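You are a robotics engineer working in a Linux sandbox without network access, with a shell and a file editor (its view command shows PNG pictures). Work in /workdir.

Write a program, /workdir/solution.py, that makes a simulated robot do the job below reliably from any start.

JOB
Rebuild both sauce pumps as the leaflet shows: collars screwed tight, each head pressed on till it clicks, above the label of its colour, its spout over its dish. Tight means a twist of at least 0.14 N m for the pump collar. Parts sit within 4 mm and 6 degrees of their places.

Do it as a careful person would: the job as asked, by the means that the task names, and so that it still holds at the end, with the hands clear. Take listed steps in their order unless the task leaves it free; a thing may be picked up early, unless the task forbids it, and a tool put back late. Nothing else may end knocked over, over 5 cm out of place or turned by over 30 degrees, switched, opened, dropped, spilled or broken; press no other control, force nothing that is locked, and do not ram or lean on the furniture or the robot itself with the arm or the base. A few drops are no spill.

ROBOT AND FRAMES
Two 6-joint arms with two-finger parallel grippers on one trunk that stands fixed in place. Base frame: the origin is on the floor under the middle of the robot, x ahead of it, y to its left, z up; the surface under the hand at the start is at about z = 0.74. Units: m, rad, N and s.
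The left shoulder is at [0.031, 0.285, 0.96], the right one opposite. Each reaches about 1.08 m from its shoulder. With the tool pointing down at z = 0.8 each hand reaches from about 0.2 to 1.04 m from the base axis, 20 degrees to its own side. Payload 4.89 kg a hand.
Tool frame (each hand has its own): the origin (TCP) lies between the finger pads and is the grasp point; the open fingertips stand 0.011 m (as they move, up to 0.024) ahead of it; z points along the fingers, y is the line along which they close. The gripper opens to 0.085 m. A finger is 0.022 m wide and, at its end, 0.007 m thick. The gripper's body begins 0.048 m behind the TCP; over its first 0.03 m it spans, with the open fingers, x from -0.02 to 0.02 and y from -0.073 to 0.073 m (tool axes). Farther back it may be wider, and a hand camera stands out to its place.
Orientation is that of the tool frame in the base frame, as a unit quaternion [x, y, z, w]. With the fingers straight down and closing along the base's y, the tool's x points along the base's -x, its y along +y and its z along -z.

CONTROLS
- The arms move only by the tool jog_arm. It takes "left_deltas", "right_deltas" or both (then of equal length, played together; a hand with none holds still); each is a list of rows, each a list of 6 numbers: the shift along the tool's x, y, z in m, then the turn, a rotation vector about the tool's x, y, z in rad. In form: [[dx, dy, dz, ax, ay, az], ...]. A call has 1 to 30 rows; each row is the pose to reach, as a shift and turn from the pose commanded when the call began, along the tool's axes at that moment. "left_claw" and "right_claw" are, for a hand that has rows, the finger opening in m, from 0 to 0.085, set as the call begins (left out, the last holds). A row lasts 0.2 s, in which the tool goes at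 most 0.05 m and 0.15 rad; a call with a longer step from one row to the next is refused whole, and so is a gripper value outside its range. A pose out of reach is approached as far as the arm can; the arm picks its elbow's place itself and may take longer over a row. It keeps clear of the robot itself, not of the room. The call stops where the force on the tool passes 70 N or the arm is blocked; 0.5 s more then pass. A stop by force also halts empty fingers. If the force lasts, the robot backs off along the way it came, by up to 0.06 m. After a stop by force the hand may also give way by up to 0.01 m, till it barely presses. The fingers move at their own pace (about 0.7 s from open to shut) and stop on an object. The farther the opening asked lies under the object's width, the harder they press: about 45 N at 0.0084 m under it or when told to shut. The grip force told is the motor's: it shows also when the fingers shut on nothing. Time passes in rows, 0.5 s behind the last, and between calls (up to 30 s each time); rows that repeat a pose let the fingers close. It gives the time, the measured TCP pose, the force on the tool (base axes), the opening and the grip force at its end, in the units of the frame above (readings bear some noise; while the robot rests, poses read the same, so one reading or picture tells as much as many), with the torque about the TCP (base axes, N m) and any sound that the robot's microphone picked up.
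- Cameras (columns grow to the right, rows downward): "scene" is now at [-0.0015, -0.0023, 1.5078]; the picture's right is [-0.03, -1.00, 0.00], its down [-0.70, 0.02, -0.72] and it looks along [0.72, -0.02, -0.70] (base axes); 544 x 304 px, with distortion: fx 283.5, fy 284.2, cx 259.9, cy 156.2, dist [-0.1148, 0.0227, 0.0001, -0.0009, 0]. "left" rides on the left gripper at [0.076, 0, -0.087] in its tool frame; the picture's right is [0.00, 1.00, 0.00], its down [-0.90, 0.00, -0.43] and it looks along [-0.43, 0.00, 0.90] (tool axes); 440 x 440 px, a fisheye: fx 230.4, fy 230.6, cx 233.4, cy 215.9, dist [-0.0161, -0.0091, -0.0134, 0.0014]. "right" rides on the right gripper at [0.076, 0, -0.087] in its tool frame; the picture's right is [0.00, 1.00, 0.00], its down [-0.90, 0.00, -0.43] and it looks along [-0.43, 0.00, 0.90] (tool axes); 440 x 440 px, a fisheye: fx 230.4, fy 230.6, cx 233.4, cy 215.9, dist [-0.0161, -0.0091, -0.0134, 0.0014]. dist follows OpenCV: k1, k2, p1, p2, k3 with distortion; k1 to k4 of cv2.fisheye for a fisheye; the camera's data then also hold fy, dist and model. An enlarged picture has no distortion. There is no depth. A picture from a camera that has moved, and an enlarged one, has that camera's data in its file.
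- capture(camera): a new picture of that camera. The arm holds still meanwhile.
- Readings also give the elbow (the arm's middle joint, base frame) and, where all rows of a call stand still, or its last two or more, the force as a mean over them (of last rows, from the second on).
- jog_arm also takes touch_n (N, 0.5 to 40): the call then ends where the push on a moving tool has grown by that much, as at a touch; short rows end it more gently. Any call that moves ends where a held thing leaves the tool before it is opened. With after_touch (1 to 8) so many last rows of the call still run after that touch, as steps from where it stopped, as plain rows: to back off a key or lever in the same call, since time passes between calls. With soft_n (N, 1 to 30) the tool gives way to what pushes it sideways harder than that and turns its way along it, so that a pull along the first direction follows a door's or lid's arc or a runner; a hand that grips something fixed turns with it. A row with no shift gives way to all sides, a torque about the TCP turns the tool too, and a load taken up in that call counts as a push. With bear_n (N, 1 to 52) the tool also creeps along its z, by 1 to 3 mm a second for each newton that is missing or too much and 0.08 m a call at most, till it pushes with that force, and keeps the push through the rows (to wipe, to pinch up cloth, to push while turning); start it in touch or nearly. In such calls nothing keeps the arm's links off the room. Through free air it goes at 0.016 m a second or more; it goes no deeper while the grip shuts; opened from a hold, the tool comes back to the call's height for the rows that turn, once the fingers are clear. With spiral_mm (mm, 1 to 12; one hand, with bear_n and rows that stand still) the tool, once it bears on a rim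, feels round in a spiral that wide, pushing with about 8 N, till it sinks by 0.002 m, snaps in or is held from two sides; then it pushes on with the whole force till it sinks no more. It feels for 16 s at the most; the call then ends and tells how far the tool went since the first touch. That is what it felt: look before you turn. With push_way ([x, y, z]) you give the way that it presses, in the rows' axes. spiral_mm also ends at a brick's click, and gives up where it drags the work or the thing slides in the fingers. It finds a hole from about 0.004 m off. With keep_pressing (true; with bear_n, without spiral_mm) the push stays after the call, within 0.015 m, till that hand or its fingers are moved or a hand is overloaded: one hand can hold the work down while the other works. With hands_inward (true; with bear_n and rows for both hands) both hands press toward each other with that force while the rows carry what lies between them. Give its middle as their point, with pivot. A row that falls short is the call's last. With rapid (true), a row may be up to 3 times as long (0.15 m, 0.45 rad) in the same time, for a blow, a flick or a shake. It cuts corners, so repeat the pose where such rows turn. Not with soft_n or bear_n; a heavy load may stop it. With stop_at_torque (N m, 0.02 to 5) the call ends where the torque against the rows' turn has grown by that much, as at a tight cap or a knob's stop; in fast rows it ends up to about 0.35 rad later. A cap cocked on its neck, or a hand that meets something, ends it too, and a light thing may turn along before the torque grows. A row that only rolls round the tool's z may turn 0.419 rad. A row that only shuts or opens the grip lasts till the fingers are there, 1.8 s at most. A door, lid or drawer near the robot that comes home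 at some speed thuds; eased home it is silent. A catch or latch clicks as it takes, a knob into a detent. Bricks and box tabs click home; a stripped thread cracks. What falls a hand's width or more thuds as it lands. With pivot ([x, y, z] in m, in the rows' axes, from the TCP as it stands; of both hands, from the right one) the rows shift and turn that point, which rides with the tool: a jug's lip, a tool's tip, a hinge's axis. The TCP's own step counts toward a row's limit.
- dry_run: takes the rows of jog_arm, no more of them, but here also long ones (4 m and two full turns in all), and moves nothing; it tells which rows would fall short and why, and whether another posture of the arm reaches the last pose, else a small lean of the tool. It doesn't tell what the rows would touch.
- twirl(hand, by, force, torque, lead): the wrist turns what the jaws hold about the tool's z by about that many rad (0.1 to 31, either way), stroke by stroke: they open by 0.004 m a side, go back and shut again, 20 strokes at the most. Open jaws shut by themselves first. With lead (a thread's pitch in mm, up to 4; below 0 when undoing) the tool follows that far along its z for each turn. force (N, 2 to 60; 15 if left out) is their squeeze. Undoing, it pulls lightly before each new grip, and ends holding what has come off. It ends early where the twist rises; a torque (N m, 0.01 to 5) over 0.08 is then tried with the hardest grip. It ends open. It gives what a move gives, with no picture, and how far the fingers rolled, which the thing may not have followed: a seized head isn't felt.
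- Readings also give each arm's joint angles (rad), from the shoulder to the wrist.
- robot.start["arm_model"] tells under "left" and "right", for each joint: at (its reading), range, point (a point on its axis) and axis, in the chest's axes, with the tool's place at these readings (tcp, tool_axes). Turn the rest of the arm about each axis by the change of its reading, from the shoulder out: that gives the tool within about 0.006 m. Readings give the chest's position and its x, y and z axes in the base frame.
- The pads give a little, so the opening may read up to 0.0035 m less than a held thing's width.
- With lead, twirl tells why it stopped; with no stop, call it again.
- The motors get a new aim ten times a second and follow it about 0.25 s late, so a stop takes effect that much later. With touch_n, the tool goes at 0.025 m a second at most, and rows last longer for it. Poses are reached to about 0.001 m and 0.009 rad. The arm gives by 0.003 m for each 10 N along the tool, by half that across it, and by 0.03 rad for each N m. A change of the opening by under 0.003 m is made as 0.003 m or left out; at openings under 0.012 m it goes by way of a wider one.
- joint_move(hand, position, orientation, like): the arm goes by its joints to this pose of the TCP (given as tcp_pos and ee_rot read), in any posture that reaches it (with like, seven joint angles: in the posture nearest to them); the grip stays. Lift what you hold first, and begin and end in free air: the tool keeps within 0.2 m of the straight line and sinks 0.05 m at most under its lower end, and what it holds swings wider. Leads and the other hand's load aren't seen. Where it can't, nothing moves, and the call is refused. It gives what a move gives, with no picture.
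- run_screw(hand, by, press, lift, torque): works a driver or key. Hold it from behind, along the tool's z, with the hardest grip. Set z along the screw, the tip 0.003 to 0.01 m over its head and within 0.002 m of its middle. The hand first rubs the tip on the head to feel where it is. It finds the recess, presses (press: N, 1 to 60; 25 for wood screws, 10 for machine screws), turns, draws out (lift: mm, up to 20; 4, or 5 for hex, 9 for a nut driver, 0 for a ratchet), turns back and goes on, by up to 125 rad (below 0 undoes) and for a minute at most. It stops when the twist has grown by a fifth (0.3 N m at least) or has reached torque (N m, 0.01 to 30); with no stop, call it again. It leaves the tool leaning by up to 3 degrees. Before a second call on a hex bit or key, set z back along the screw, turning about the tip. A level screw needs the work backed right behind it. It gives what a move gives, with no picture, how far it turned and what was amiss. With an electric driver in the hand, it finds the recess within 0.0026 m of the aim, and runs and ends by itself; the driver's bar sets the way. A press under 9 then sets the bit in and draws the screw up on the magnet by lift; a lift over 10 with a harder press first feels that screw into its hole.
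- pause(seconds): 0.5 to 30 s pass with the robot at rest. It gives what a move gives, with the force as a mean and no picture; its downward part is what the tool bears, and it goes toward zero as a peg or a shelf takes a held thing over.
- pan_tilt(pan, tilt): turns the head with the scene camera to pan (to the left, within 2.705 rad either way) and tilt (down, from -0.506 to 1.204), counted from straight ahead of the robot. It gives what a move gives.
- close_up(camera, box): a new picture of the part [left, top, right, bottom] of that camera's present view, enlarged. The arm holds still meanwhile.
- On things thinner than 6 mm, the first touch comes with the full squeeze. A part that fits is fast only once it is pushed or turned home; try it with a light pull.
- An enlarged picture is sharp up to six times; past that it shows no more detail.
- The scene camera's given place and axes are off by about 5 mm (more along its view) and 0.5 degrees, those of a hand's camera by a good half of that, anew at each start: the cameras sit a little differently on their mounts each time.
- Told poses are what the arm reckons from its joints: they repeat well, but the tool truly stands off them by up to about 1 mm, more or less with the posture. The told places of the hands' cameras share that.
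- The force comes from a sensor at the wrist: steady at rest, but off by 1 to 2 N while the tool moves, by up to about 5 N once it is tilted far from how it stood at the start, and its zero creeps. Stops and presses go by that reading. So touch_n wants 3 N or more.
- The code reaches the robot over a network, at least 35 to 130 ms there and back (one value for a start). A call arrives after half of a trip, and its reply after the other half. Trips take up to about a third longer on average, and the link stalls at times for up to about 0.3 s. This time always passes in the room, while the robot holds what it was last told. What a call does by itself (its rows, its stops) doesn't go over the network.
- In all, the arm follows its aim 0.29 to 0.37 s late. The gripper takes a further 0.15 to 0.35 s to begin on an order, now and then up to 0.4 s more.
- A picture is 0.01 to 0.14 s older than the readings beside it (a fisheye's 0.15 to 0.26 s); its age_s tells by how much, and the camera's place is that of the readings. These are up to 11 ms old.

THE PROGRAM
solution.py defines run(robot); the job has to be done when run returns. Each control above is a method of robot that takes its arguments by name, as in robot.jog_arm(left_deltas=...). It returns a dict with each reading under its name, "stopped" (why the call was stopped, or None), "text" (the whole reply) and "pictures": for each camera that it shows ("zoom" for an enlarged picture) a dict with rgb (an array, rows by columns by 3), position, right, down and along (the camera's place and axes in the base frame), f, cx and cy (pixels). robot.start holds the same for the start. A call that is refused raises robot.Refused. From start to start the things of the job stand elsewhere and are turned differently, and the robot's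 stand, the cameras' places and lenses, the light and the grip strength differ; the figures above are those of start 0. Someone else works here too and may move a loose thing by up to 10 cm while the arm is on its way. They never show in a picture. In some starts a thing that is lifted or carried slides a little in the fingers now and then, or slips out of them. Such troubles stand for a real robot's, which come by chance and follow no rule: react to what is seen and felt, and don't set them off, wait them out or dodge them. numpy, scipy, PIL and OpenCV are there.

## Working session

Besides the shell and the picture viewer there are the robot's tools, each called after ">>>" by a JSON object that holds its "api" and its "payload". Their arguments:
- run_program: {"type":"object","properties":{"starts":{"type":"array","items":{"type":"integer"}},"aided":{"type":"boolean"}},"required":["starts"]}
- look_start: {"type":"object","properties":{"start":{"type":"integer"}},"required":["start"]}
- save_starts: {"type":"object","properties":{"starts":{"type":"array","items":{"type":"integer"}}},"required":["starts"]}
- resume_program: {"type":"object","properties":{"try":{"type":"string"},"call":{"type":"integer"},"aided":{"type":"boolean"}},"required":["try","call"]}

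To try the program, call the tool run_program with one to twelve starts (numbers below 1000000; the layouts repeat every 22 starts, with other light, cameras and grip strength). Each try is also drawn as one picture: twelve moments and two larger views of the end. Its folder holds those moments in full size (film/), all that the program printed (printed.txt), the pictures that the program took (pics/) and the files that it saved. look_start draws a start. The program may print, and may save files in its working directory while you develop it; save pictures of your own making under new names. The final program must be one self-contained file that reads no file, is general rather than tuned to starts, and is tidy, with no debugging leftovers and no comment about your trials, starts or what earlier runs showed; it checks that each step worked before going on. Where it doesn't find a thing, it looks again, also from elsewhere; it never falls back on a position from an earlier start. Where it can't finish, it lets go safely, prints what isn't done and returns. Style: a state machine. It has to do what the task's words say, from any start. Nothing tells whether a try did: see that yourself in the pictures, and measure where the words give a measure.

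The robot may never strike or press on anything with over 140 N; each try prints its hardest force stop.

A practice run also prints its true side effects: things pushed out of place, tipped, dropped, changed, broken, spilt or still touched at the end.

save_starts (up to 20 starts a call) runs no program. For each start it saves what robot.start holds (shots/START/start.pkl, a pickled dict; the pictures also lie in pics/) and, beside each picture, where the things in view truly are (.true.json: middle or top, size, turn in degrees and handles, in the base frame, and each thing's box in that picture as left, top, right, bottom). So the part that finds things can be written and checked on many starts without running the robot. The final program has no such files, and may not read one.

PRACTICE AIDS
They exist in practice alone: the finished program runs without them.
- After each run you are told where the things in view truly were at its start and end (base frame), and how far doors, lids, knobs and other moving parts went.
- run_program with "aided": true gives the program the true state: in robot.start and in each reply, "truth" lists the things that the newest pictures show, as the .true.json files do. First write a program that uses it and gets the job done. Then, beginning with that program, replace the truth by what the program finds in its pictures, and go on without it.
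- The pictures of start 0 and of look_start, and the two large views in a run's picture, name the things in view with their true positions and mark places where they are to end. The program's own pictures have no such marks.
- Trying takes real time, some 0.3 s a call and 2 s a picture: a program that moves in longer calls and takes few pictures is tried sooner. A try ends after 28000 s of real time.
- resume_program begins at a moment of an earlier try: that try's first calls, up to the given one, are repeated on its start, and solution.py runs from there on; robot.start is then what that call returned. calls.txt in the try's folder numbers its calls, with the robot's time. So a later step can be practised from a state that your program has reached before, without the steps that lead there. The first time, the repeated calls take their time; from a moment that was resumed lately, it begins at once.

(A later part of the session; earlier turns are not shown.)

```bash
cd /workdir && cat src/d_vision.py src/e_kinds.py src/h_rig.py
```

```text
# ---------------------------------------------------------------------------------------------
# Fitting a shape's edges to pictures
# ---------------------------------------------------------------------------------------------

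class View:
    """An enlarged picture with its camera pose and the solids that stand in its way."""

    def __init__(self, picture, camera, blockers=NOTHING):
        self.image = np.log(np.asarray(picture["rgb"], np.float32) + 12)
        self.focal = picture["f"]
        self.centre = np.array([picture["cx"], picture["cy"]]) - 0.5
        self.camera, self.eye, self.blockers = camera, camera[:3, 3], blockers

    def project(self, points):
        seen = local(self.camera, points)
        return (self.centre + self.focal * seen[..., :2] / np.maximum(seen[..., 2:], 1e-3)).astype(np.float32)

    def covers(self, points, border=4):
        pixels = self.project(points)
        return ((pixels > border) & (pixels < np.array(self.image.shape[1::-1]) - 1 - border)).all(axis=-1)

    def sample(self, image, points):
        """Values of an image at a two-dimensional array of points."""
        return cv2.remap(image, self.project(points), None, cv2.INTER_LINEAR, borderMode=cv2.BORDER_REPLICATE)

    def outline(self, shape, at, around):
        """The shape's edge samples that this view shows: their points, tangents and normals."""
        centre, tangent, wire = place(at, shape.edges[:, :3]), shape.edges[:, 3:6] @ at[:3, :3].T, shape.edges[:, 6:]
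        side = np.cross(tangent, self.eye - centre)
        apart = length(side)[:, None] + 1e-9
        sine = np.clip(wire / apart, -1, 1)
        normal = (side * np.sqrt(1 - sine ** 2) + np.cross(side, tangent) * sine) / apart
        point = centre + wire * normal
        rows = np.flatnonzero(self.covers(point) & (apart[:, 0] > 0.2 * length(self.eye - centre)))
        if len(rows):
            solids = shape.solids.moved(at).grown(-0.4 * MM) + (self.blockers + around).grown(1.2 * MM)
            rows = rows[~solids.hide(self.eye, point[rows])]
        return point[rows], tangent[rows], normal[rows]


PROFILE = np.linspace(-1, 1, 41)


class Evidence:
    """The picture edges found across each visible edge sample of a shape at a guessed pose."""

    def __init__(self, shape, at, views, around, reach):
        parts = [self._measure(view, *view.outline(shape, at, around), reach) for view in views]
        parts = [part for part in parts if part is not None]
        self.count = sum(len(part[0]) for part in parts)
        if self.count:
            self.points, self.normals, self.pixel, self.offsets, self.strengths = map(np.concatenate, zip(*parts))

    @staticmethod
    def _measure(view, points, tangents, normals, reach):
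        if len(points) < 6:
            return None
        pixel = local(view.camera, points)[:, 2] / view.focal
        step = np.maximum(reach, 5 * pixel) * (PROFILE[1] - PROFILE[0])
        spread = max(1.0, 0.8 * float(np.median(step / pixel)))
        image = cv2.GaussianBlur(view.image, (0, 0), 0.7 * spread)
        across = points[:, None] + normals[:, None] * (step[:, None] * PROFILE / (PROFILE[1] - PROFILE[0]))[..., None]
        along = tangents * (1.5 * spread * pixel)[:, None]
        before, middle, after = (view.sample(image, across + k * along[:, None]) for k in (-1, 0, 1))
        slope = length(np.gradient(before + middle + after, axis=1)) / 3 * (spread * pixel / step)[:, None]
        skew = length(after - before) / 3
        left, top, right = slope[:, :-2], slope[:, 1:-1], slope[:, 2:]
        power = np.maximum(top ** 2 - 2 * skew[:, 1:-1] ** 2, 0)
        peak = (top > left) & (top >= right)
        strength = np.where(peak, power / (power + 0.025 ** 2), 0) * (0.6 + 0.4 * top / (top + 0.1))
        shift = np.clip(0.5 * (right - left) / np.maximum(2 * top - left - right, 1e-9), -0.5, 0.5)
        offset = (np.arange(top.shape[1]) - top.shape[1] // 2 + shift) * step[:, None]
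        best = np.argsort(-strength, axis=1)[:, :5]
        return points, normals, pixel, np.take_along_axis(offset, best, 1), np.take_along_axis(strength, best, 1)

    def levers(self, pivot):
        """How far each sample moves across its edge for a shift and turn in the pivot's axes."""
        normals = self.normals @ pivot[:3, :3]
        return np.hstack([normals, np.cross(local(pivot, self.points), normals)])

    def support(self, moves, width):
        """For each sample and picture edge, how well they meet after the samples' moves."""
        return self.strengths * np.exp(-0.5 * ((moves[..., None] - self.offsets) / width[:, None]) ** 2)


class Fit:
    """The pose near a guess at which a shape's edges match the pictures best.

    The play gives the expected error of the guess: three shifts and three turns in the axes of
    the pivot. The match is the share of the visible edges that the pictures confirm, in the
    direction where it is least. The score is that share over all edges, and lower where little
    of the shape is in view.
    """

    def __init__(self, shape, guess, views, play, pivot=None, around=NOTHING, reach=6 * MM):
        pivot = guess if pivot is None else pivot
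        play, change = np.asarray(play, float), np.zeros(6)
        random = np.random.default_rng(0)
        self.pose, self.match, self.score, self.count = guess, 0.0, 0.0, 0
        for span in (reach, reach / 2, 1.5 * MM, 1.5 * MM):
            seen = Evidence(shape, self.pose, views, around, span)
            if seen.count < 12:
                return
            moved = pivot @ pose(change[:3] * play[:3])
            levers = seen.levers(moved) * play
            step = np.zeros(6)
            if span > 2 * MM:
                step = self._explore(seen, levers, change, span, random)
            for width in span * np.array([0.2, 0.2, 0.14, 0.14, 0.1, 0.1]):
                step = self._settle(seen, levers, change, step, np.maximum(width, 0.9 * seen.pixel))
            change = change + step
            self.pose = rigid(pivot @ pose(change[:3] * play[:3], change[3:] * play[3:]) @ inverse(pivot) @ guess)
        self.count = seen.count
        width = np.maximum(0.35 * MM, 0.7 * seen.pixel)
        hits, *misses = seen.support(levers @ step + np.array([[0], [-4], [-3], [3], [4]]) * width, width).max(axis=2)
        hits -= 0.6 * np.mean(misses, axis=0)
        across = np.linalg.svd(seen.normals, full_matrices=False)[2][:2]
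        facing = (seen.normals @ across.T @ circle(1 / MM, 0, 16)[:8, :2].T) ** 4
        weakest = ((hits @ facing + 4 * hits.mean()) / (facing.sum(axis=0) + 4)).min()
        self.match = float(weakest) * min(1.0, seen.count / 30)
        self.score = float(hits.mean()) * min(1.0, seen.count / 30) * min(1.0, seen.count / (0.5 * len(shape.edges)))

    @staticmethod
    def _explore(seen, levers, change, span, random):
        """A random search that narrows round its best trials."""
        width = np.maximum(0.18 * span, seen.pixel)
        scale = np.minimum(1.2, 0.45 * span / (np.sqrt((levers ** 2).mean(axis=0)) * 1.4 + 1e-9))
        table = seen.support(PROFILE[:, None] * span, width).max(axis=2)
        best = np.zeros((1, 6))
        for shrink in (1.0, 0.4, 0.2):
            parents = best[random.integers(len(best), size=500)]
            trials = np.vstack([best, parents + random.normal(size=(500, 6)) * scale * shrink])
            cells = np.rint((trials @ levers.T / span + 1) * (len(PROFILE) // 2))
            cells = np.clip(cells, 0, len(PROFILE) - 1).astype(int)
            merit = table[cells, np.arange(seen.count)].mean(axis=1) - 0.004 * ((trials + change) ** 2).sum(axis=1)
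            best = trials[np.argsort(-merit)[:12]]
        return best[0]

    @staticmethod
    def _settle(seen, levers, change, step, width):
        """One round of robust least squares."""
        support = seen.support(levers @ step, width)
        total = support.sum(axis=1)
        aim = (support * seen.offsets).sum(axis=1) / (total + 1e-9)
        weight = total / (total + 0.3) * np.minimum(total, 1) / width ** 2 * min(1.0, 30 / seen.count)
        return np.linalg.solve(levers.T * weight @ levers + np.eye(6), levers.T @ (weight * aim) - change)
# ---------------------------------------------------------------------------------------------
# The things on the table
# ---------------------------------------------------------------------------------------------

TABLE = 0.74


class Kind:
    """A sort of thing: its shape, how many there are, and the ways it can rest.

    Each rest is a turn from the upright, with the period of the headings that look different.
    Each deck is a level face that parts can lie on: its middle and half its size, in millimetres.
    The twist is a turn by which one of its edges can be taken for the next.
    """

    def __init__(self, name, shape, number, period, tipped=(), facing=0.0, sway=0.02, twist=0.0, decks=()):
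        self.name, self.shape, self.number = name, shape, number
        self.period, self.sway, self.twist, self.decks = period, sway, twist, decks
        self.rests = [(lift(-shape.solids.moved(turn).bottom()) @ turn, cycle)
                      for turn, cycle in [(turn_z(facing), period), *tipped]]
        self.centre = (shape.skin.min(axis=0) + shape.skin.max(axis=0)) / 2
        self.radius = length(shape.skin - self.centre).max()


class Thing:
    def __init__(self, kind, at, score):
        self.kind, self.shape, self.pose, self.score = kind, kind.shape, at, score

    def solids(self):
        return self.shape.solids.moved(self.pose)

    def skin(self):
        return place(self.pose, self.shape.skin)

    def centre(self):
        return place(self.pose, self.kind.centre)

    def decks(self):
        """The corners of each of the thing's decks."""
        corners = np.array([(1, 1, 0), (-1, 1, 0), (-1, -1, 0), (1, -1, 0)])
        return [place(self.pose, (middle + corners * (*half, 0)) * MM) for middle, half in self.kind.decks]


def solids_of(things, near, radius):
    close = [thing for thing in things if length(thing.centre() - near) < radius + thing.kind.radius]
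    return sum((thing.solids() for thing in close), NOTHING)


ROUND, QUARTER, HALF, FULL = 0.0, math.pi / 2, math.pi, 2 * math.pi
HEAD_RESTS = [(turn_y(1.3), FULL), (turn_y(-1.3), FULL), (turn_y(HALF), FULL)]
KINDS = {kind.name: kind for kind in (
    Kind("stand", STAND, 1, FULL, sway=0.003, decks=[((0, -67, 12), (112, 36)), ((0, 36, 105), (112, 67))]),
    Kind("leaflet", LEAFLET, 1, QUARTER, facing=-0.75 * math.pi, sway=0.003),
    Kind("left rack", RACKS[0], 1, FULL, sway=0.003, decks=[((0, 0, 8), (62, 102))]),
    Kind("right rack", RACKS[1], 1, FULL, sway=0.003, decks=[((0, 0, 8), (62, 102))]),
    Kind("lid", LID, 2, HALF, decks=[((0, 0, 10.8), (52, 64))]),
    Kind("red head", RED_HEAD, 1, FULL, HEAD_RESTS, sway=0.08, twist=0.11),
    Kind("barrel", BARREL, 2, QUARTER, [(turn_y(1.54), FULL), (turn_y(HALF), QUARTER)], twist=0.2),
    Kind("cream head", CREAM_HEAD, 1, FULL, HEAD_RESTS, sway=0.08, twist=0.11),
    Kind("dish", DISH, 2, ROUND, [(turn_y(HALF), ROUND)]),
    Kind("collar", COLLAR, 2, ROUND, [(turn_y(HALF), ROUND), (turn_y(QUARTER), FULL)]),
    Kind("piston", PISTON, 2, ROUND, [(turn_y(1.64), FULL)]),
    Kind("spring", SPRING, 2, ROUND, [(turn_y(QUARTER), HALF)]),
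    Kind("ball", BALL, 2, ROUND, sway=0.0),
)}


def is_upright(at):
    return lean(at) < 0.6


def is_upside_down(at):
    return lean(at) > 2.3
# ---------------------------------------------------------------------------------------------
# Moving and looking
# ---------------------------------------------------------------------------------------------

class Trouble(Exception):
    """A step did not work out."""


class Hand:
    """One arm with its gripper and camera. The load is what it holds, in the tool frame."""

    def __init__(self, robot, name):
        self.robot, self.name, self.side = robot, name, 1 if name == "left" else -1
        self.arm = Arm(robot.start["arm_model"][name], np.array(robot.start["chest position"]))
        self.lens = robot.start["pictures"][name]
        self.read(robot.start)
        self.mount = inverse(self.tool) @ camera_pose(self.lens)
        self.told_mounts = [self.mount]
        self.load = NOTHING

    def read(self, reply):
        self.tool = pose(reply[f"{self.name}_tcp_pos"], Rotation.from_quat(reply[f"{self.name}_ee_rot"]).as_rotvec())
        self.force = np.array(reply[f"{self.name}_contact_force"])
        self.width, self.squeeze = reply[f"{self.name}_grip_width"], reply[f"{self.name}_gripper_force"]

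    def fingers(self):
        return fingers(round(max(self.width, 0.0), 3))

    def body(self):
        return gripper(round(max(self.width, 0.0), 3)) + CAMERA_BODY + self.load

    def is_at(self, goal):
        error = inverse(self.tool) @ goal
        return length(error[:3, 3]) < 4 * MM and length(rotation_vector(error)) < 0.03

    def path(self, corners, step=0.044, turn=0.135):
        """Rows through the corners. Sharp ones and the last are repeated, so that the arm does not cut them."""
        stops, poses = [self.tool, *corners], []
        legs = unit(np.diff([stop[:3, 3] for stop in stops + stops[-1:]], axis=0))
        for start, goal, leg, next_leg in zip(stops, corners, legs, legs[1:]):
            poses += self.arm.line(start, goal, step, turn) + [goal] * bool(leg @ next_leg < 0.85)
        return poses

    def move(self, *corners):
        """Move through free air."""
        for way in (corners, corners[-1:]):
            stopped = jog({self: self.path(way) + [way[-1]]})["stopped"]
            if stopped:
                raise Trouble(f"the {self.name} arm was stopped: {stopped}")
            if self.is_at(corners[-1]):
                return
        raise Trouble(f"the {self.name} arm fell short of its goal")

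    def feel(self, *corners, force=6.0):
        """Move slowly; True if something is touched on the way."""
        return bool(jog({self: self.path(corners, 0.01, 0.05)}, touch_n=force)["stopped"])

    def set_opening(self, opening):
        return jog({self: [self.tool]}, **{f"{self.name}_claw": min(opening, WIDE_OPEN)})

    def picture(self, points, margin):
        """An enlarged picture of the points with a margin round them."""
        seen = local(self.tool @ self.mount, points)
        angles = np.arctan2(length(seen[:, :2]), seen[:, 2])[:, None] * unit(seen[:, :2])
        pixels = np.clip(self.lens["f"] * angles + (self.lens["cx"], self.lens["cy"]), 0, 440)
        half = np.ptp(pixels, axis=0).max() / 2 + self.lens["f"] * math.atan(margin / length(seen).mean())
        half = min(max(half, 37), 170)
        middle = np.clip((pixels.min(axis=0) + pixels.max(axis=0)) / 2, half, 440 - half)
        window = [*(middle - half).tolist(), *(middle + half).tolist()]
        picture = self.robot.close_up(camera=self.name, box=window)["pictures"]["zoom"]
        self.told_mounts.append(inverse(self.tool) @ camera_pose(picture))
        self.tool = camera_pose(picture) @ inverse(np.mean(self.told_mounts, axis=0))
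        return picture

    def look(self, points, margin=10 * MM):
        picture = self.picture(points, margin)
        return View(picture, self.tool @ self.mount, self.fingers().moved(self.tool))


def camera_pose(picture):
    return rigid(frame(picture["position"], picture["right"], picture["down"], picture["along"]))


def jog(paths, **options):
    """Take each hand through its list of poses, until the lists end or the robot stops."""
    count = max(len(path) for path in paths.values())
    for first in range(0, count, 30):
        rows = {}
        for hand, path in paths.items():
            steps = [inverse(hand.tool) @ at for at in (path + path[-1:] * count)[first:min(count, first + 30)]]
            rows[f"{hand.name}_deltas"] = [[*step[:3, 3].tolist(), *rotation_vector(step).tolist()] for step in steps]
        reply = hand.robot.jog_arm(**rows, **options)
        for hand in paths:
            hand.read(reply)
        if reply["stopped"]:
            break
    return reply


def park_pose(hand):
    return pose((0.45, 0.62 * hand.side, 1.12)) @ POINTING_DOWN


def survey_stops(hand, round_number):
    """Points on the table and the tool poses that look at them; each round uses other places."""
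    dx, dy = 0.03 * math.sin(2.2 * round_number), 0.05 * math.sin(1.3 * round_number)
    across = np.array([0.27, 0.09, -0.09, -0.27]) + 0.35 * hand.side + dy
    stops = []
    for x, distance, slant, row in ((0.69, 0.39, 0.175, across), (0.99, 0.44, 0.52, across[::-1])):
        for y in row:
            target = np.array([x + dx, y, TABLE])
            tool = turn_y(CAMERA_PITCH - slant - 0.26) @ POINTING_DOWN
            eye = target + distance * np.array([-math.sin(slant), 0, math.cos(slant)])
            stops.append((target, pose(eye - place(tool, CAMERA[:3, 3])) @ tool))
    return stops
```

```bash
cd /workdir && cat src/b_solids.py src/c_shapes.py dev/sf.py dev/tail.py
```

```text
# ---------------------------------------------------------------------------------------------
# Solids and shapes
# ---------------------------------------------------------------------------------------------

class Solids:
    """Boxes and cylinders, each with an optional bore along its own z."""

    def __init__(self, frames, halves, rounds, bores):
        self.frames = np.asarray(frames, float).reshape(-1, 4, 4)
        self.halves = np.asarray(halves, float).reshape(-1, 3)
        self.rounds = np.asarray(rounds, bool)
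        self.bores = np.asarray(bores, float)

    def __add__(self, other):
        return Solids(*(np.concatenate(pair) for pair in zip(vars(self).values(), vars(other).values())))

    def moved(self, at):
        return Solids(at @ self.frames, self.halves, self.rounds, self.bores)

    def grown(self, margin):
        return Solids(self.frames, np.maximum(self.halves + margin, 0), self.rounds,
                      np.where(self.bores > 0, self.bores - margin, 0))

    def _inside(self, points):
        return (points[None] - self.frames[:, None, :3, 3]) @ self.frames[:, :3, :3]

    def distance(self, points):
        """Signed distance of each point from the nearest solid, with the bores taken as filled."""
        inside = self._inside(points)
        over = np.abs(inside) - self.halves[:, None]
        over[self.rounds, :, 0] = length(inside[self.rounds, :, :2]) - self.halves[self.rounds, :1]
        over[self.rounds, :, 1] = -1.0
        return (length(np.maximum(over, 0)) + np.minimum(over.max(axis=2), 0)).min(axis=0, initial=1.0)

    def gap(self, points, limit):
        """The least distance from the points, or the limit if none comes nearer."""
        centre = self.frames[:, :3, 3]
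        extent = (np.abs(self.frames[:, :3, :3]) * self.halves[:, None]).sum(axis=2) + limit
        for axis in (2, 1, 0):
            values = points[:, axis]
            points = points[(values > (centre - extent)[:, axis].min()) & (values < (centre + extent)[:, axis].max())]
        near = (np.abs(points - centre[:, None]) < extent[:, None]).all(axis=2)
        which = near.any(axis=1)
        close = Solids(self.frames[which], self.halves[which], self.rounds[which], self.bores[which])
        return close.distance(points[near.any(axis=0)]).min(initial=limit)

    def bottom(self):
        """Height of the lowest point."""
        sag = np.abs(self.frames[:, 2, :3]) * self.halves
        across = np.where(self.rounds, np.hypot(sag[:, 0], sag[:, 1]), sag[:, 0] + sag[:, 1])
        return (self.frames[:, 2, 3] - across - sag[:, 2]).min()

    def hide(self, eye, points):
        """Which of the points cannot be seen from the eye."""
        start = self._inside(points)
        way = self._inside(eye[None]) - start + 1e-9
        half = self.halves[:, None]
        ends = np.stack([(-half - start) / way, (half - start) / way])
        enter, leave = ends.min(axis=0).max(axis=2), ends.max(axis=0).min(axis=2)
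        rate = (way[..., :2] ** 2).sum(axis=2)
        middle = -(start[..., :2] * way[..., :2]).sum(axis=2) / rate
        miss = (start[..., :2] ** 2).sum(axis=2) / rate - middle ** 2
        outer = np.where(self.rounds[:, None], np.sqrt(np.maximum(half[..., 0] ** 2 / rate - miss, 0)), np.inf)
        inner = np.sqrt(np.maximum(self.bores[:, None] ** 2 / rate - miss, 0))
        enter = np.maximum(np.maximum(enter, middle - outer), 0)
        leave = np.minimum(np.minimum(leave, middle + outer), 1)
        return ((enter < leave) & ((enter < middle - inner) | (leave > middle + inner))).any(axis=0)

    def skin(self, spacing=4 * MM):
        """Points spread over the outer surfaces."""
        out = []
        for at, half, is_round in zip(self.frames, self.halves, self.rounds):
            axes = [np.linspace(-1, 1, 2 + int(2 * h / spacing)) for h in half]
            grid = np.stack(np.meshgrid(*axes), axis=-1).reshape(-1, 3)
            grid = grid[np.abs(grid).max(axis=1) == 1]
            if is_round:
                grid[:, :2] = unit(grid[:, :2]) * np.abs(grid[:, :2]).max(axis=1, keepdims=True)
            out.append(place(at, grid * half))
        return np.concatenate(out)


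NOTHING = Solids([], [], [], [])


def box(x, y, z, bore=0.0):
    """A box over three ranges, in millimetres like all dimensions of shapes."""
    spans = np.array([x, y, z], float) * MM
    return Solids(pose(spans.mean(axis=1)), np.ptp(spans, axis=1) / 2, [False], [bore * MM])


def tube(radius, z, bore=0.0, at=(0, 0)):
    half = np.array([radius, radius, abs(z[1] - z[0]) / 2])
    return Solids(pose(np.array([*at, sum(z) / 2]) * MM), half * MM, [True], [bore * MM])


def bar(start, end, radius):
    way = np.subtract(end, start).astype(float)
    return tube(radius, (0, length(way))).moved(pose(np.multiply(start, MM)) @ between(UP, way))


def edge(points, tangents, wire):
    """Rows of point, tangent and wire radius. A wire shows as a contour on either side."""
    sides = (wire, -wire) if wire else (0.0,)
    return np.concatenate([np.column_stack([points * MM, unit(tangents), np.full(len(points), side * MM)])
                           for side in sides])


def line(start, end, count, wire=0.0):
    way = np.subtract(end, start).astype(float)
    return edge(start + way * ((np.arange(count) + 0.5) / count)[:, None], np.tile(way, (count, 1)), wire)


def oblong(x, y, z, count):
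    corners = [(x[0], y[0], z), (x[1], y[0], z), (x[1], y[1], z), (x[0], y[1], z)]
    return np.concatenate([line(corners[i - 1], corners[i], count) for i in range(4)])


def circle(radius, z, count, wire=0.0, at=(0, 0)):
    angles = (np.arange(count) + 0.5) * 2 * math.pi / count
    cos, sin = np.cos(angles), np.sin(angles)
    return edge(np.column_stack([at[0] + radius * cos, at[1] + radius * sin, np.full(count, z)]),
                np.column_stack([-sin, cos, np.zeros(count)]), wire)


def globe(radius, z, count):
    """A sphere's contour, as wires through its middle in directions that spread evenly."""
    rise, angles = (np.arange(count) + 0.5) / count * 0.6, np.arange(count) * math.pi * (3 - math.sqrt(5))
    flat = np.sqrt(1 - rise ** 2)
    return edge(np.tile((0.0, 0.0, z), (count, 1)),
                np.column_stack([flat * np.cos(angles), flat * np.sin(angles), rise]), radius)
class Shape:
    """What a thing takes up and the edges it shows, in its own frame: z up, origin underneath."""

    def __init__(self, solids, edges, spacing=4 * MM, **colours):
        self.solids = sum(solids, NOTHING)
        self.edges = np.concatenate(edges)
        self.colours = {name: np.concatenate(rows)[:, :3] for name, rows in colours.items()}
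        self.skin = self.solids.skin(spacing)
        self.core = self.solids.grown(-2.5 * MM).skin(2 * spacing)


def sides(radius, z, count):
    return line((0, 0, z[0]), (0, 0, z[1]), count, radius)


def rack_shape(flip):
    cups = [(21, 33, 17, (31.5 * flip, 75)), (17, 16, 13, (-32.5 * flip, 75)), (9, 11, 6, (-32.5 * flip, 4)),
            (7, 20, 0, (31.5 * flip, 4)), (10, 18, 0, (-32.5 * flip, -71)), (5.5, 32, 0, (-32.5 * flip, -71)),
            (6, 12, 0, (39.5 * flip, -81))]
    return Shape([box((-62, 62), (-102, 102), (0, 8))] + [tube(r, (8, top), bore, at) for r, top, bore, at in cups],
                 [oblong((-61.5, 61.5), (-102, 102), 7, 20)]
                 + [circle(bore or r, top, 16, at=at) for r, top, bore, at in cups],
                 light=[line((0, -20, 8), (0, 60, 8), 3), oblong((-54, 54), (-94, 94), 8, 5)])


def head_shape(colour):
    return Shape([KNOB, bar((0, -11, 21.5), (0, -98, 21.5), 4), bar((0, -98, 21.5), (0, -100, 6), 4)],
                 [circle(17.35, 43.5, 40, 2.5), circle(20, 31.3, 40), sides(20, (32, 43), 4), sides(11, (1, 24), 6),
                  circle(11, 0, 16), circle(7.3, 0, 16), line((0, -14, 21.5), (0, -92, 21.5), 20, 3.95)],
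                 **{colour: [circle(16, 37, 12)], "spot": [SPOUT]})


def coil_shape(phase):
    """The spring's wire, for close views. Its closed end turns are sampled more densely."""
    turns = np.concatenate([np.arange(0, 1, 1 / 30), np.arange(1, 8, 1 / 10), np.arange(8, 9, 1 / 30)])
    angles, z = turns * 2 * math.pi + phase, np.interp(turns, (0, 1, 8, 9), (1, 3, 47, 49))
    x, y = 10.15 * np.cos(angles), 10.15 * np.sin(angles)
    return Shape([tube(9, (3, 47))],
                 [edge(np.column_stack([x, y, z]), np.column_stack([-y, x, np.gradient(z, angles)]), 0.97)])


DISH = Shape([tube(26.2, (13, 17), 23.7), tube(24.5, (3, 13), 23.2), tube(23.7, (0, 3))],
             [circle(26.2, 17, 48), circle(23.7, 17, 48), circle(21.75, 3.1, 24), circle(23.3, 0.3, 36)],
             dark=[circle(10, 12, 4), circle(20, 15, 10)])
LID = Shape([box((-52, 52), (-64, 64), (7, 10.8), 16), box((-44, 44), (-54, 54), (0, 7), 20),
             box((-20, 20), (19, 24), (11, 26)), box((-20, 20), (-24, -19), (11, 26))],
            [oblong((-52, 52), (-64, 64), 10.8, 24), circle(16, 10.8, 32),
             line((-20, 24, 26), (20, 24, 26), 8), line((-20, -24, 26), (20, -24, 26), 8)],
            light=[circle(35, 11, 4), oblong((-45, 45), (-57, 57), 11, 4)])
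BARREL = Shape([tube(15, (8, 120), 12), tube(14.2, (120, 122), 13.3), tube(11, (0, 8)),
                box((-18, 18), (-18, 18), (88, 92.7), 12)],
               [circle(14.4, 122.3, 32), circle(13.35, 122.3, 32), oblong((-18, 18), (-18, 18), 92.7, 10),
                sides(15.5, (10, 85), 14), circle(15.5, 7.2, 24), sides(15.2, (95, 118), 4)],
               light=[circle(20, 91, 4)] + [circle(13, z, 4) for z in (15, 45, 110)])
BALL = Shape([tube(7.2, (4, 12)), tube(4.5, (1.2, 14.8)), tube(1.5, (0, 16))], [globe(8, 8, 34)],
             spot=[circle(3, 9, 4)], glint=[circle(0.5, 13, 4)])
SPRING = Shape([tube(11.2, (0, 49.5), 9.7)],
               [circle(11.1, 49, 32), circle(9.7, 49.5, 32), circle(11.1, 0.8, 32), sides(11.05, (3, 47), 16)],
               wiry=[circle(7, z, 4) for z in (5, 15, 25, 35, 45)])
COILS = [coil_shape(step * math.pi / 5) for step in range(10)]
PISTON = Shape([tube(11.3, (2, 18.7)), tube(9.5, (0, 2)), tube(6, (18.7, 87.3)), tube(4.7, (87.3, 89.3))],
               [circle(4.8, 89.3, 20), circle(5.95, 87.3, 16), circle(11.4, 18.7, 28), circle(11.4, 11, 28),
                circle(11.7, 7, 28), sides(6, (22, 85), 12), sides(11.25, (3, 18), 6)],
               dark=[circle(8.5, 14, 6)], light=[circle(1.5, 87, 3)])
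COLLAR = Shape([tube(20.7, (0, 14), 16.6), tube(20.7, (14, 17.3), 6.6)],
               [circle(20.95, 17.4, 90), circle(6.7, 17.4, 40), circle(20.95, 0.5, 45), circle(16.8, 0, 60),
                sides(20.95, (1, 16.5), 12)],
               dark=[circle(11, 17, 6), circle(17, 17, 8)])
KNOB = tube(19.8, (30, 43.5)) + tube(17.3, (43.5, 46)) + tube(11, (0, 30))
SPOUT = line((0, -26, 21.5), (0, -96, 21.5), 14)[:, :3]
CREAM_HEAD, RED_HEAD = head_shape("light"), head_shape("red")
LEAFLET = Shape([box((-210, 210), (0, 3), (3, 297)).moved(turn_x(-0.47)), box((-210, 210), (137, 195), (0, 265))],
                [line((-210, 0, 2), (210, 0, 2), 40)] + [line((x, 0, 2), (x, 60, 120), 8) for x in (-210, 210)],
                spacing=12 * MM, light=[line((-30, y, 2 * y), (x, y, 2 * y), 4) for y in (3, 40) for x in (210, -210)],
                blue=[line((-210, -8, 0), (210, -8, 0), 7)] + [line((x, 0, 0), (x, 30, 0), 5) for x in (-222, 222)])
STAND = Shape([box((-112, 112), (-31, -22), (0, 105)), box((-112, 112), (94, 103), (0, 105)),
               box((-112, -102), (-22, 94), (0, 105)), box((102, 112), (-22, 94), (0, 105)),
               box((-10, 10), (-22, 94), (0, 105)), box((-112, 112), (-103, 94), (0, 12)),
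               tube(29.5, (12, 15), 26, (-56, -66.5)), tube(29.5, (12, 15), 26, (56, -66.5))],
              [oblong((-112, 112), (-31, 103), 104.7, 20), oblong((-102, -10), (-22, 94), 104.7, 12),
               oblong((10, 102), (-22, 94), 104.7, 12), line((-112, -103, 11.5), (112, -103, 11.5), 20),
               line((-112, -103, 11.5), (-112, -31, 11.5), 10), line((112, -103, 11.5), (112, -31, 11.5), 10)]
              + [circle(radius, 14.5, 24, at=(x, -66.5)) for x in (-56, 56) for radius in (26.5, 29.5)],
              spacing=6 * MM,
              light=[line((0, 0, 105), (0, 90, 105), 5), oblong((-107, 107), (-26.5, 98.5), 105, 5),
                     line((-100, -96, 12), (100, -96, 12), 6)])
RACKS = [rack_shape(1), rack_shape(-1)]
"""sf.py RUN fit-numbers...: draws fits (guess red, result green)"""
from lib import *
import glob
SHAPES={n:k.shape for n,k in KINDS.items()}; SHAPES['pads']=OPEN_PADS
def load(run): return pickle.load(open(glob.glob(f'/workdir/runs/*{run}/fits.pkl')[0],'rb'))
def solids(d): return Solids(*d.values())
def mkview(D,v):
    w=View(dict(rgb=cv2.imdecode(D['pics'][v['num']],1),f=v['f'],cx=v['centre'][0]+.5,cy=v['centre'][1]+.5),v['camera'],solids(v['blockers'])); w.num=v['num']; return w
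if __name__=='__main__':
    ims=[]; raw='raw' in sys.argv
    for a in sys.argv[1:]:
        if a=='raw': continue
        if 'start' in a: D=load(a); continue
        f=D['fits'][int(a)]
        for v in f['views']:
            w=mkview(D,v); im=draw(w,[] if raw else [(SHAPES[f['name']],f['guess'],(255,0,0)),(SHAPES[f['name']],f['pose'],(0,255,0))],around=solids(f['around']))
            cv2.putText(im,'%s %s %.2f'%(a,f['name'],f['match']),(4,16),0,0.55,(255,255,0),2); ims.append(im)
    save(ims,cols=min(len(ims),4 if len(ims)>6 else 3),size=440 if len(ims)<=6 else 360)


# ===== development only: logging =====
import time as _time, pickle as _pickle, traceback as _tb
_LOG=open('log.txt','w'); _FITS=[]; _S={'t':0.0,'n':0,'pic':0,'state':'','job':None,'truth':[]}; _T0=_time.time()
def _v(a,k=1,d=1): return '['+' '.join('%.*f'%(d,x*k) for x in np.ravel(a))+']'
def _log(*a): _LOG.write(' '.join(map(str,a))+'\n'); _LOG.flush()
class _Robot:
    def __init__(s,r): s._r=r; s.start=r.start; s.Refused=r.Refused
    def __getattr__(s,name):
        def call(**kw):
            r=getattr(s._r,name)(**kw); _S['n']+=1; _S['t']=r.get('time_s',_S['t'])
            if name=='close_up':
                _S['pic']+=1; r['pictures']['zoom']['num']=_S['n']
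            if r.get('truth'):
                _S['truth']=r['truth']
                if _S['state']=='survey' and name=='close_up':
                    for t in r['truth']: _S['seen'][t['name'],tuple(np.round(t['centre'],2))]=t
            if name!='close_up':
                h=kw.get('hand') or ('left' if 'left_deltas' in kw else 'right'); o={k:v for k,v in kw.items() if 'deltas' not in k and k!='rapid'}
                extra=[l[:110] for l in r['text'].split('\n') if any(w in l for w in('heard','reach','other arm','rolled','strokes','short','since'))]
                if _S['state'] not in('survey','calibrate') or extra or r['stopped']:
                  _log('      #%d %.0fs %s %s n%d'%(_S['n'],_S['t'],name[:5],h[0],len(kw.get(h+'_deltas',[]))),o or '',_v(r[h+'_tcp_pos'],1000),'F',_v(r[h+'_contact_force']),'T',_v(r[h+'_wrist_torque'],1,2),'w%.1f/%.0f'%(r[h+'_grip_width']*1000,r[h+'_gripper_force']),(r['stopped'] or '')[:60],extra or '')
            return r
        return call
_vi=View.__init__
def _vinit(s,picture,*a,**k): _vi(s,picture,*a,**k); s.num=picture.get('num'); s.rgb=picture['rgb']
View.__init__=_vinit
_NAMES={id(k.shape):n for n,k in KINDS.items()}; _NAMES[id(OPEN_PADS)]='pads'; _NAMES.update({id(c):'spring' for c in COILS})
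_TN={'dish':'drip dish','lid':'pump lid','barrel':'pump barrel','ball':'valve ball','spring':'pump spring','piston':'pump piston','collar':'pump collar','red head':'red pump head','cream head':'cream pump head','stand':'twin pump stand'}
_TC={'dish':(0,0,8.5),'lid':(0,0,13),'barrel':(0,0,61),'ball':(0,0,8),'spring':(0,0,25),'piston':(0,0,44.5),'collar':(0,0,8.5),'red head':(0,-42,23),'cream head':(0,-42,23),'stand':(0,0,52.5)}
_PICS={}
_OPT=eval('''@OPT@''')
_fi=Fit.__init__
def _finit(s,shape,guess,views,play,pivot=None,around=NOTHING,reach=6*MM):
    _fi(s,shape,guess,views,play,pivot,around,reach)
    if _S['state']=='survey' : return
    n=_NAMES[id(shape)]; pv=guess if pivot is None else pivot; d=inverse(pv)@s.pose@inverse(guess)@pv; e=''
    if n in _TN:
        c=place(s.pose,np.array(_TC[n])*MM); T=[t for t in _S['truth'] if t['name']==_TN[n]]
        if T:
            t=min(T,key=lambda t:length(c-t['centre'])); e='err'+_v(c-t['centre'],1000)+' yaw %.1f/%s tilt %.1f/%s'%(math.degrees(heading(s.pose)),t['yaw'],math.degrees(lean(s.pose)),t.get('tilt',0))
    _log('    fit%d %s %s m%.2f n%d'%(len(_FITS),n,[v.num for v in views],s.match,s.count),'d',_v(d[:3,3],1000),_v(rotation_vector(d),57.3),'at',_v(s.pose[:3,3]-(0,0,TABLE),1000),e)
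    for v in views:
        if v.num not in _PICS: _PICS[v.num]=cv2.imencode('.png',np.asarray(v.rgb,np.uint8))[1]
    _FITS.append(dict(name=n,state=_S['state'],guess=guess,play=play,pivot=pivot,around=vars(around),reach=reach,pose=s.pose,match=s.match,count=s.count,
        views=[dict(num=v.num,f=v.focal,centre=v.centre,camera=v.camera,blockers=vars(v.blockers)) for v in views],truth=_S['truth']))
Fit.__init__=_finit
def _wrapstate(name):
    f=getattr(Job,name)
    def g(s):
        _S['state']=name; p=s.plan; _S['seen']={} if name=='survey' else _S.get('seen')
        _log('%s %.0fs (real %.0f)'%(name.upper(),_S['t'],_time.time()-_T0), '' if not p or name not in('approach','recover') else '%s %s pitch %.0f at %s -> %s %s cost %.2f'%(p.thing.kind.name,p.hand,math.degrees(p.grasp.pitch),_v(p.thing.pose[:3,3],1000,0),p.seat,_v(p.goal[:3,3],1000,0),p.cost))
        if name=='insert' and _OPT.get('yaw') and p.seat and 'head' in p.thing.kind.name and not _S.get(('yaw',p.thing.kind.name)):
            _S['yaw',p.thing.kind.name]=y=_random.choice((-1,1))*_random.uniform(.08,_OPT['yaw']); s.plan=p._replace(goal=p.goal@turn_z(y)); _log('  YAW OFFSET %.1f'%math.degrees(y)); s.hand.move(s.hover())
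        if name=='insert' and _OPT.get('flange') and p.seat and p.thing.kind.name=='barrel':
            y=_random.choice((-1,1))*_random.uniform(.07,_OPT['flange']); s.plan=p._replace(goal=p.goal@turn_z(y)); _log('  FLANGE OFFSET %.1f'%math.degrees(y)); s.hand.move(s.hover())
        if name=='grip' and _OPT.get('high') and p.seat and p.thing.kind.name=='piston' and p.grasp.cost<.5 and not _S.get(('high',p.seat.side)):
            _S['high',p.seat.side]=y=_random.uniform(.012,_OPT['high']); p.thing.pose=lift(y)@p.thing.pose; _log('  GRIP HIGH %.1f'%(y*1000))
        try: r=f(s)
        except Exception as e: _log('  !! TROUBLE',repr(e)); raise
        if name=='make_room': _S.setdefault('said',[]).append('ROOM:'+r.name)
        if name=='tighten' and _OPT.get('strip'):
            h=s.hand; h.move(h.tool@lift(.05))
            for tq in (.3,.4,.55,.75,1.0): h.read(s.robot.twirl(hand=h.name,by=3.0,force=15.0,torque=tq,lead=3.0))
            h.move(backed(h.tool))
        if name=='tighten' and _OPT.get('probe'):
            h=s.hand; h.move(h.tool@lift(.05)); op=h.width; h.set_opening(.03); t0=h.tool; z0=s.robot.pause(seconds=.6)[h.name+'_wrist_torque'][2]; out=[]
            for k in range(1,16):
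                q=jog({h:[h.tool@turn_z(.012)]*3}); tz=q[h.name+'_wrist_torque'][2]-z0
                out.append('%.3f:%.2f'%(rotation_vector(inverse(t0)@h.tool)[2],tz))
                if abs(tz)>.27: break
            _log('  PROBE',' '.join(out)); h.set_opening(.054); h.move(backed(h.tool))
        if name=='survey':
            mine=[(_TN[t.kind.name],place(t.pose,np.array(_TC[t.kind.name])*MM),t) for t in s.world.things if t.kind.name in _TN]
            true=[t for t in _S['seen'].values() if t['name'] in _TN.values()]
            same=lambda m,t: m[0]==t['name'] and length(m[1]-t['centre'])<.012
            _log('  found:','; '.join('%s %s %.2f%s'%(m[2].kind.name,_v(m[1],1000,0),m[2].score,' FALSE' if true and not any(same(m,t) for t in true) else ' lying') for m in mine if m[2] not in s.world.seated() and (lean(m[2].pose)>.5 or true and not any(same(m,t) for t in true))),
                 '| true:','; '.join('%s %s tilt %s%s'%(t['name'],_v(t['centre'],1000,0),t.get('tilt',0),'' if any(same(m,t) for m in mine) else ' MISSED') for t in true if t.get('tilt',0)>8 or not any(same(m,t) for m in mine)))
            _S.setdefault('truths',[]).append(true)
            _S.setdefault('worlds',[]).append(([(t.kind.name,t.pose,t.score) for t in s.world.things],s.world.top))
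        return r
    setattr(Job,name,g)
for _s in State:
    if _s is not State.DONE: _wrapstate(_s.name.lower())
_sinit=Search.__init__
def _search_init(s,views,*a):
    _S.setdefault('surveys',[]).append([dict(num=v.num,f=v.focal,centre=v.centre,camera=v.camera,blockers=vars(v.blockers)) for v in views])
    for v in views: _PICS[v.num]=cv2.imencode('.png',np.asarray(v.rgb,np.uint8))[1]
    _sinit(s,views,*a)
Search.__init__=_search_init
import random as _random
_mv=Hand.move
def _move(s,*corners):
    job=_S['job']
    at_lift=_S['state']=='grip'; far=length(corners[-1][:3,3]-s.tool[:3,3])>.1
    if job.taken and s is job.hand and any(k in job.plan.thing.kind.name for k in _OPT.get('kinds',('',))) and _S.get('drops',0)<_OPT.get('most',6) and _random.random()<(_OPT.get('lift',0) if at_lift else _OPT.get('drop',0) if far and _S['state'] in('carry','aim') else 0):
        path=s.path(corners); k=len(path) if at_lift else _random.randrange(int(len(path)*_OPT.get('late',0)),len(path)); _S['drops']=_S.get('drops',0)+1
        if k>2: jog({s:path[:k-2]})
        jog({s:path[max(0,k-2):k+2]},**{s.name+'_claw':job.plan.grasp.opening})
        if not s.is_at(path[min(k+1,len(path)-1)]): raise Trouble('drop and stop')
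        _log('  DROP',job.plan.thing.kind.name,_v(job.held_pose()[:3,3]-(0,0,TABLE),1000,0),'stand-rel',_v(local(job.world.stand.pose,job.held_pose()[:3,3]),1000,0))
        s.set_opening(max(0.0,job.plan.grasp.width-PINCH))
        raise Trouble('drop '+job.plan.thing.kind.name)
    return _mv(s,*corners)
Hand.move=_move
_fl=Hand.feel
def _feel(s,*corners,force=6.0):
    job=_S['job']; key=('ins',job.plan and job.plan.thing.kind.name.split()[-1])
    if _S['state']=='insert' and job.plan.seat and len(corners)==2 and _S.get(key,0)<_OPT.get('each',1) and _S.get('drops',0)<_OPT.get('most',6) and any(k in job.plan.thing.kind.name for k in _OPT.get('kinds',('',))) and _random.random()<_OPT.get('ins',0):
        _S[key]=_S.get(key,0)+1; _S['drops']=_S.get('drops',0)+1; a,b=corners; u=_random.uniform(0.1,0.8)
        at=lift((b-a)[2,3]*u)@a; c=(at@inverse(job.plan.grasp.tool))[:3,3]
        if job.plan.thing.kind.name=='barrel': at=turned_about(c,turn_z(_random.choice((-1,1))*_random.uniform(.05,.5)))@at
        _fl(s,at); _log('  DROP in insert',job.plan.thing.kind.name,'%.2f'%u)
        s.set_opening(job.plan.grasp.opening); s.set_opening(max(0.0,job.plan.grasp.width-PINCH)); return True
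    return _fl(s,*corners,force=force)
Hand.feel=_feel
import builtins as _b
def print(*a):
    t=str(a[0])
    if t.startswith('Setback'): _log('  ?? SETBACK',t[9:]); _S.setdefault('said',[]).append('SLIP '+(_S['job'].plan.thing.kind.name if _S['job'].plan else '') if 'held thing' in t else t[9:53].replace('the ',''))
    else: _b.print(t[:110])
def run(robot):
    try: _S['job']=Job(_Robot(robot)); _S['job'].run()
    except Exception: _log(_tb.format_exc()); _b.print(_tb.format_exc()[-700:])
    _b.print('; '.join(k+('' if n==1 else ' x%d'%n) for k,n in ((k,len(list(g))) for k,g in itertools.groupby(_S.get('said',[])))))
    print('sim %.0f s, real %.0f s, %d calls, %d pics'%(_S['t'],_time.time()-_T0,_S['n'],_S['pic']))
    _pickle.dump(dict(fits=_FITS,pics=_PICS,surveys=_S.get('surveys'),worlds=_S.get('worlds'),truths=_S.get('truths')),open('fits.pkl','wb'))
```

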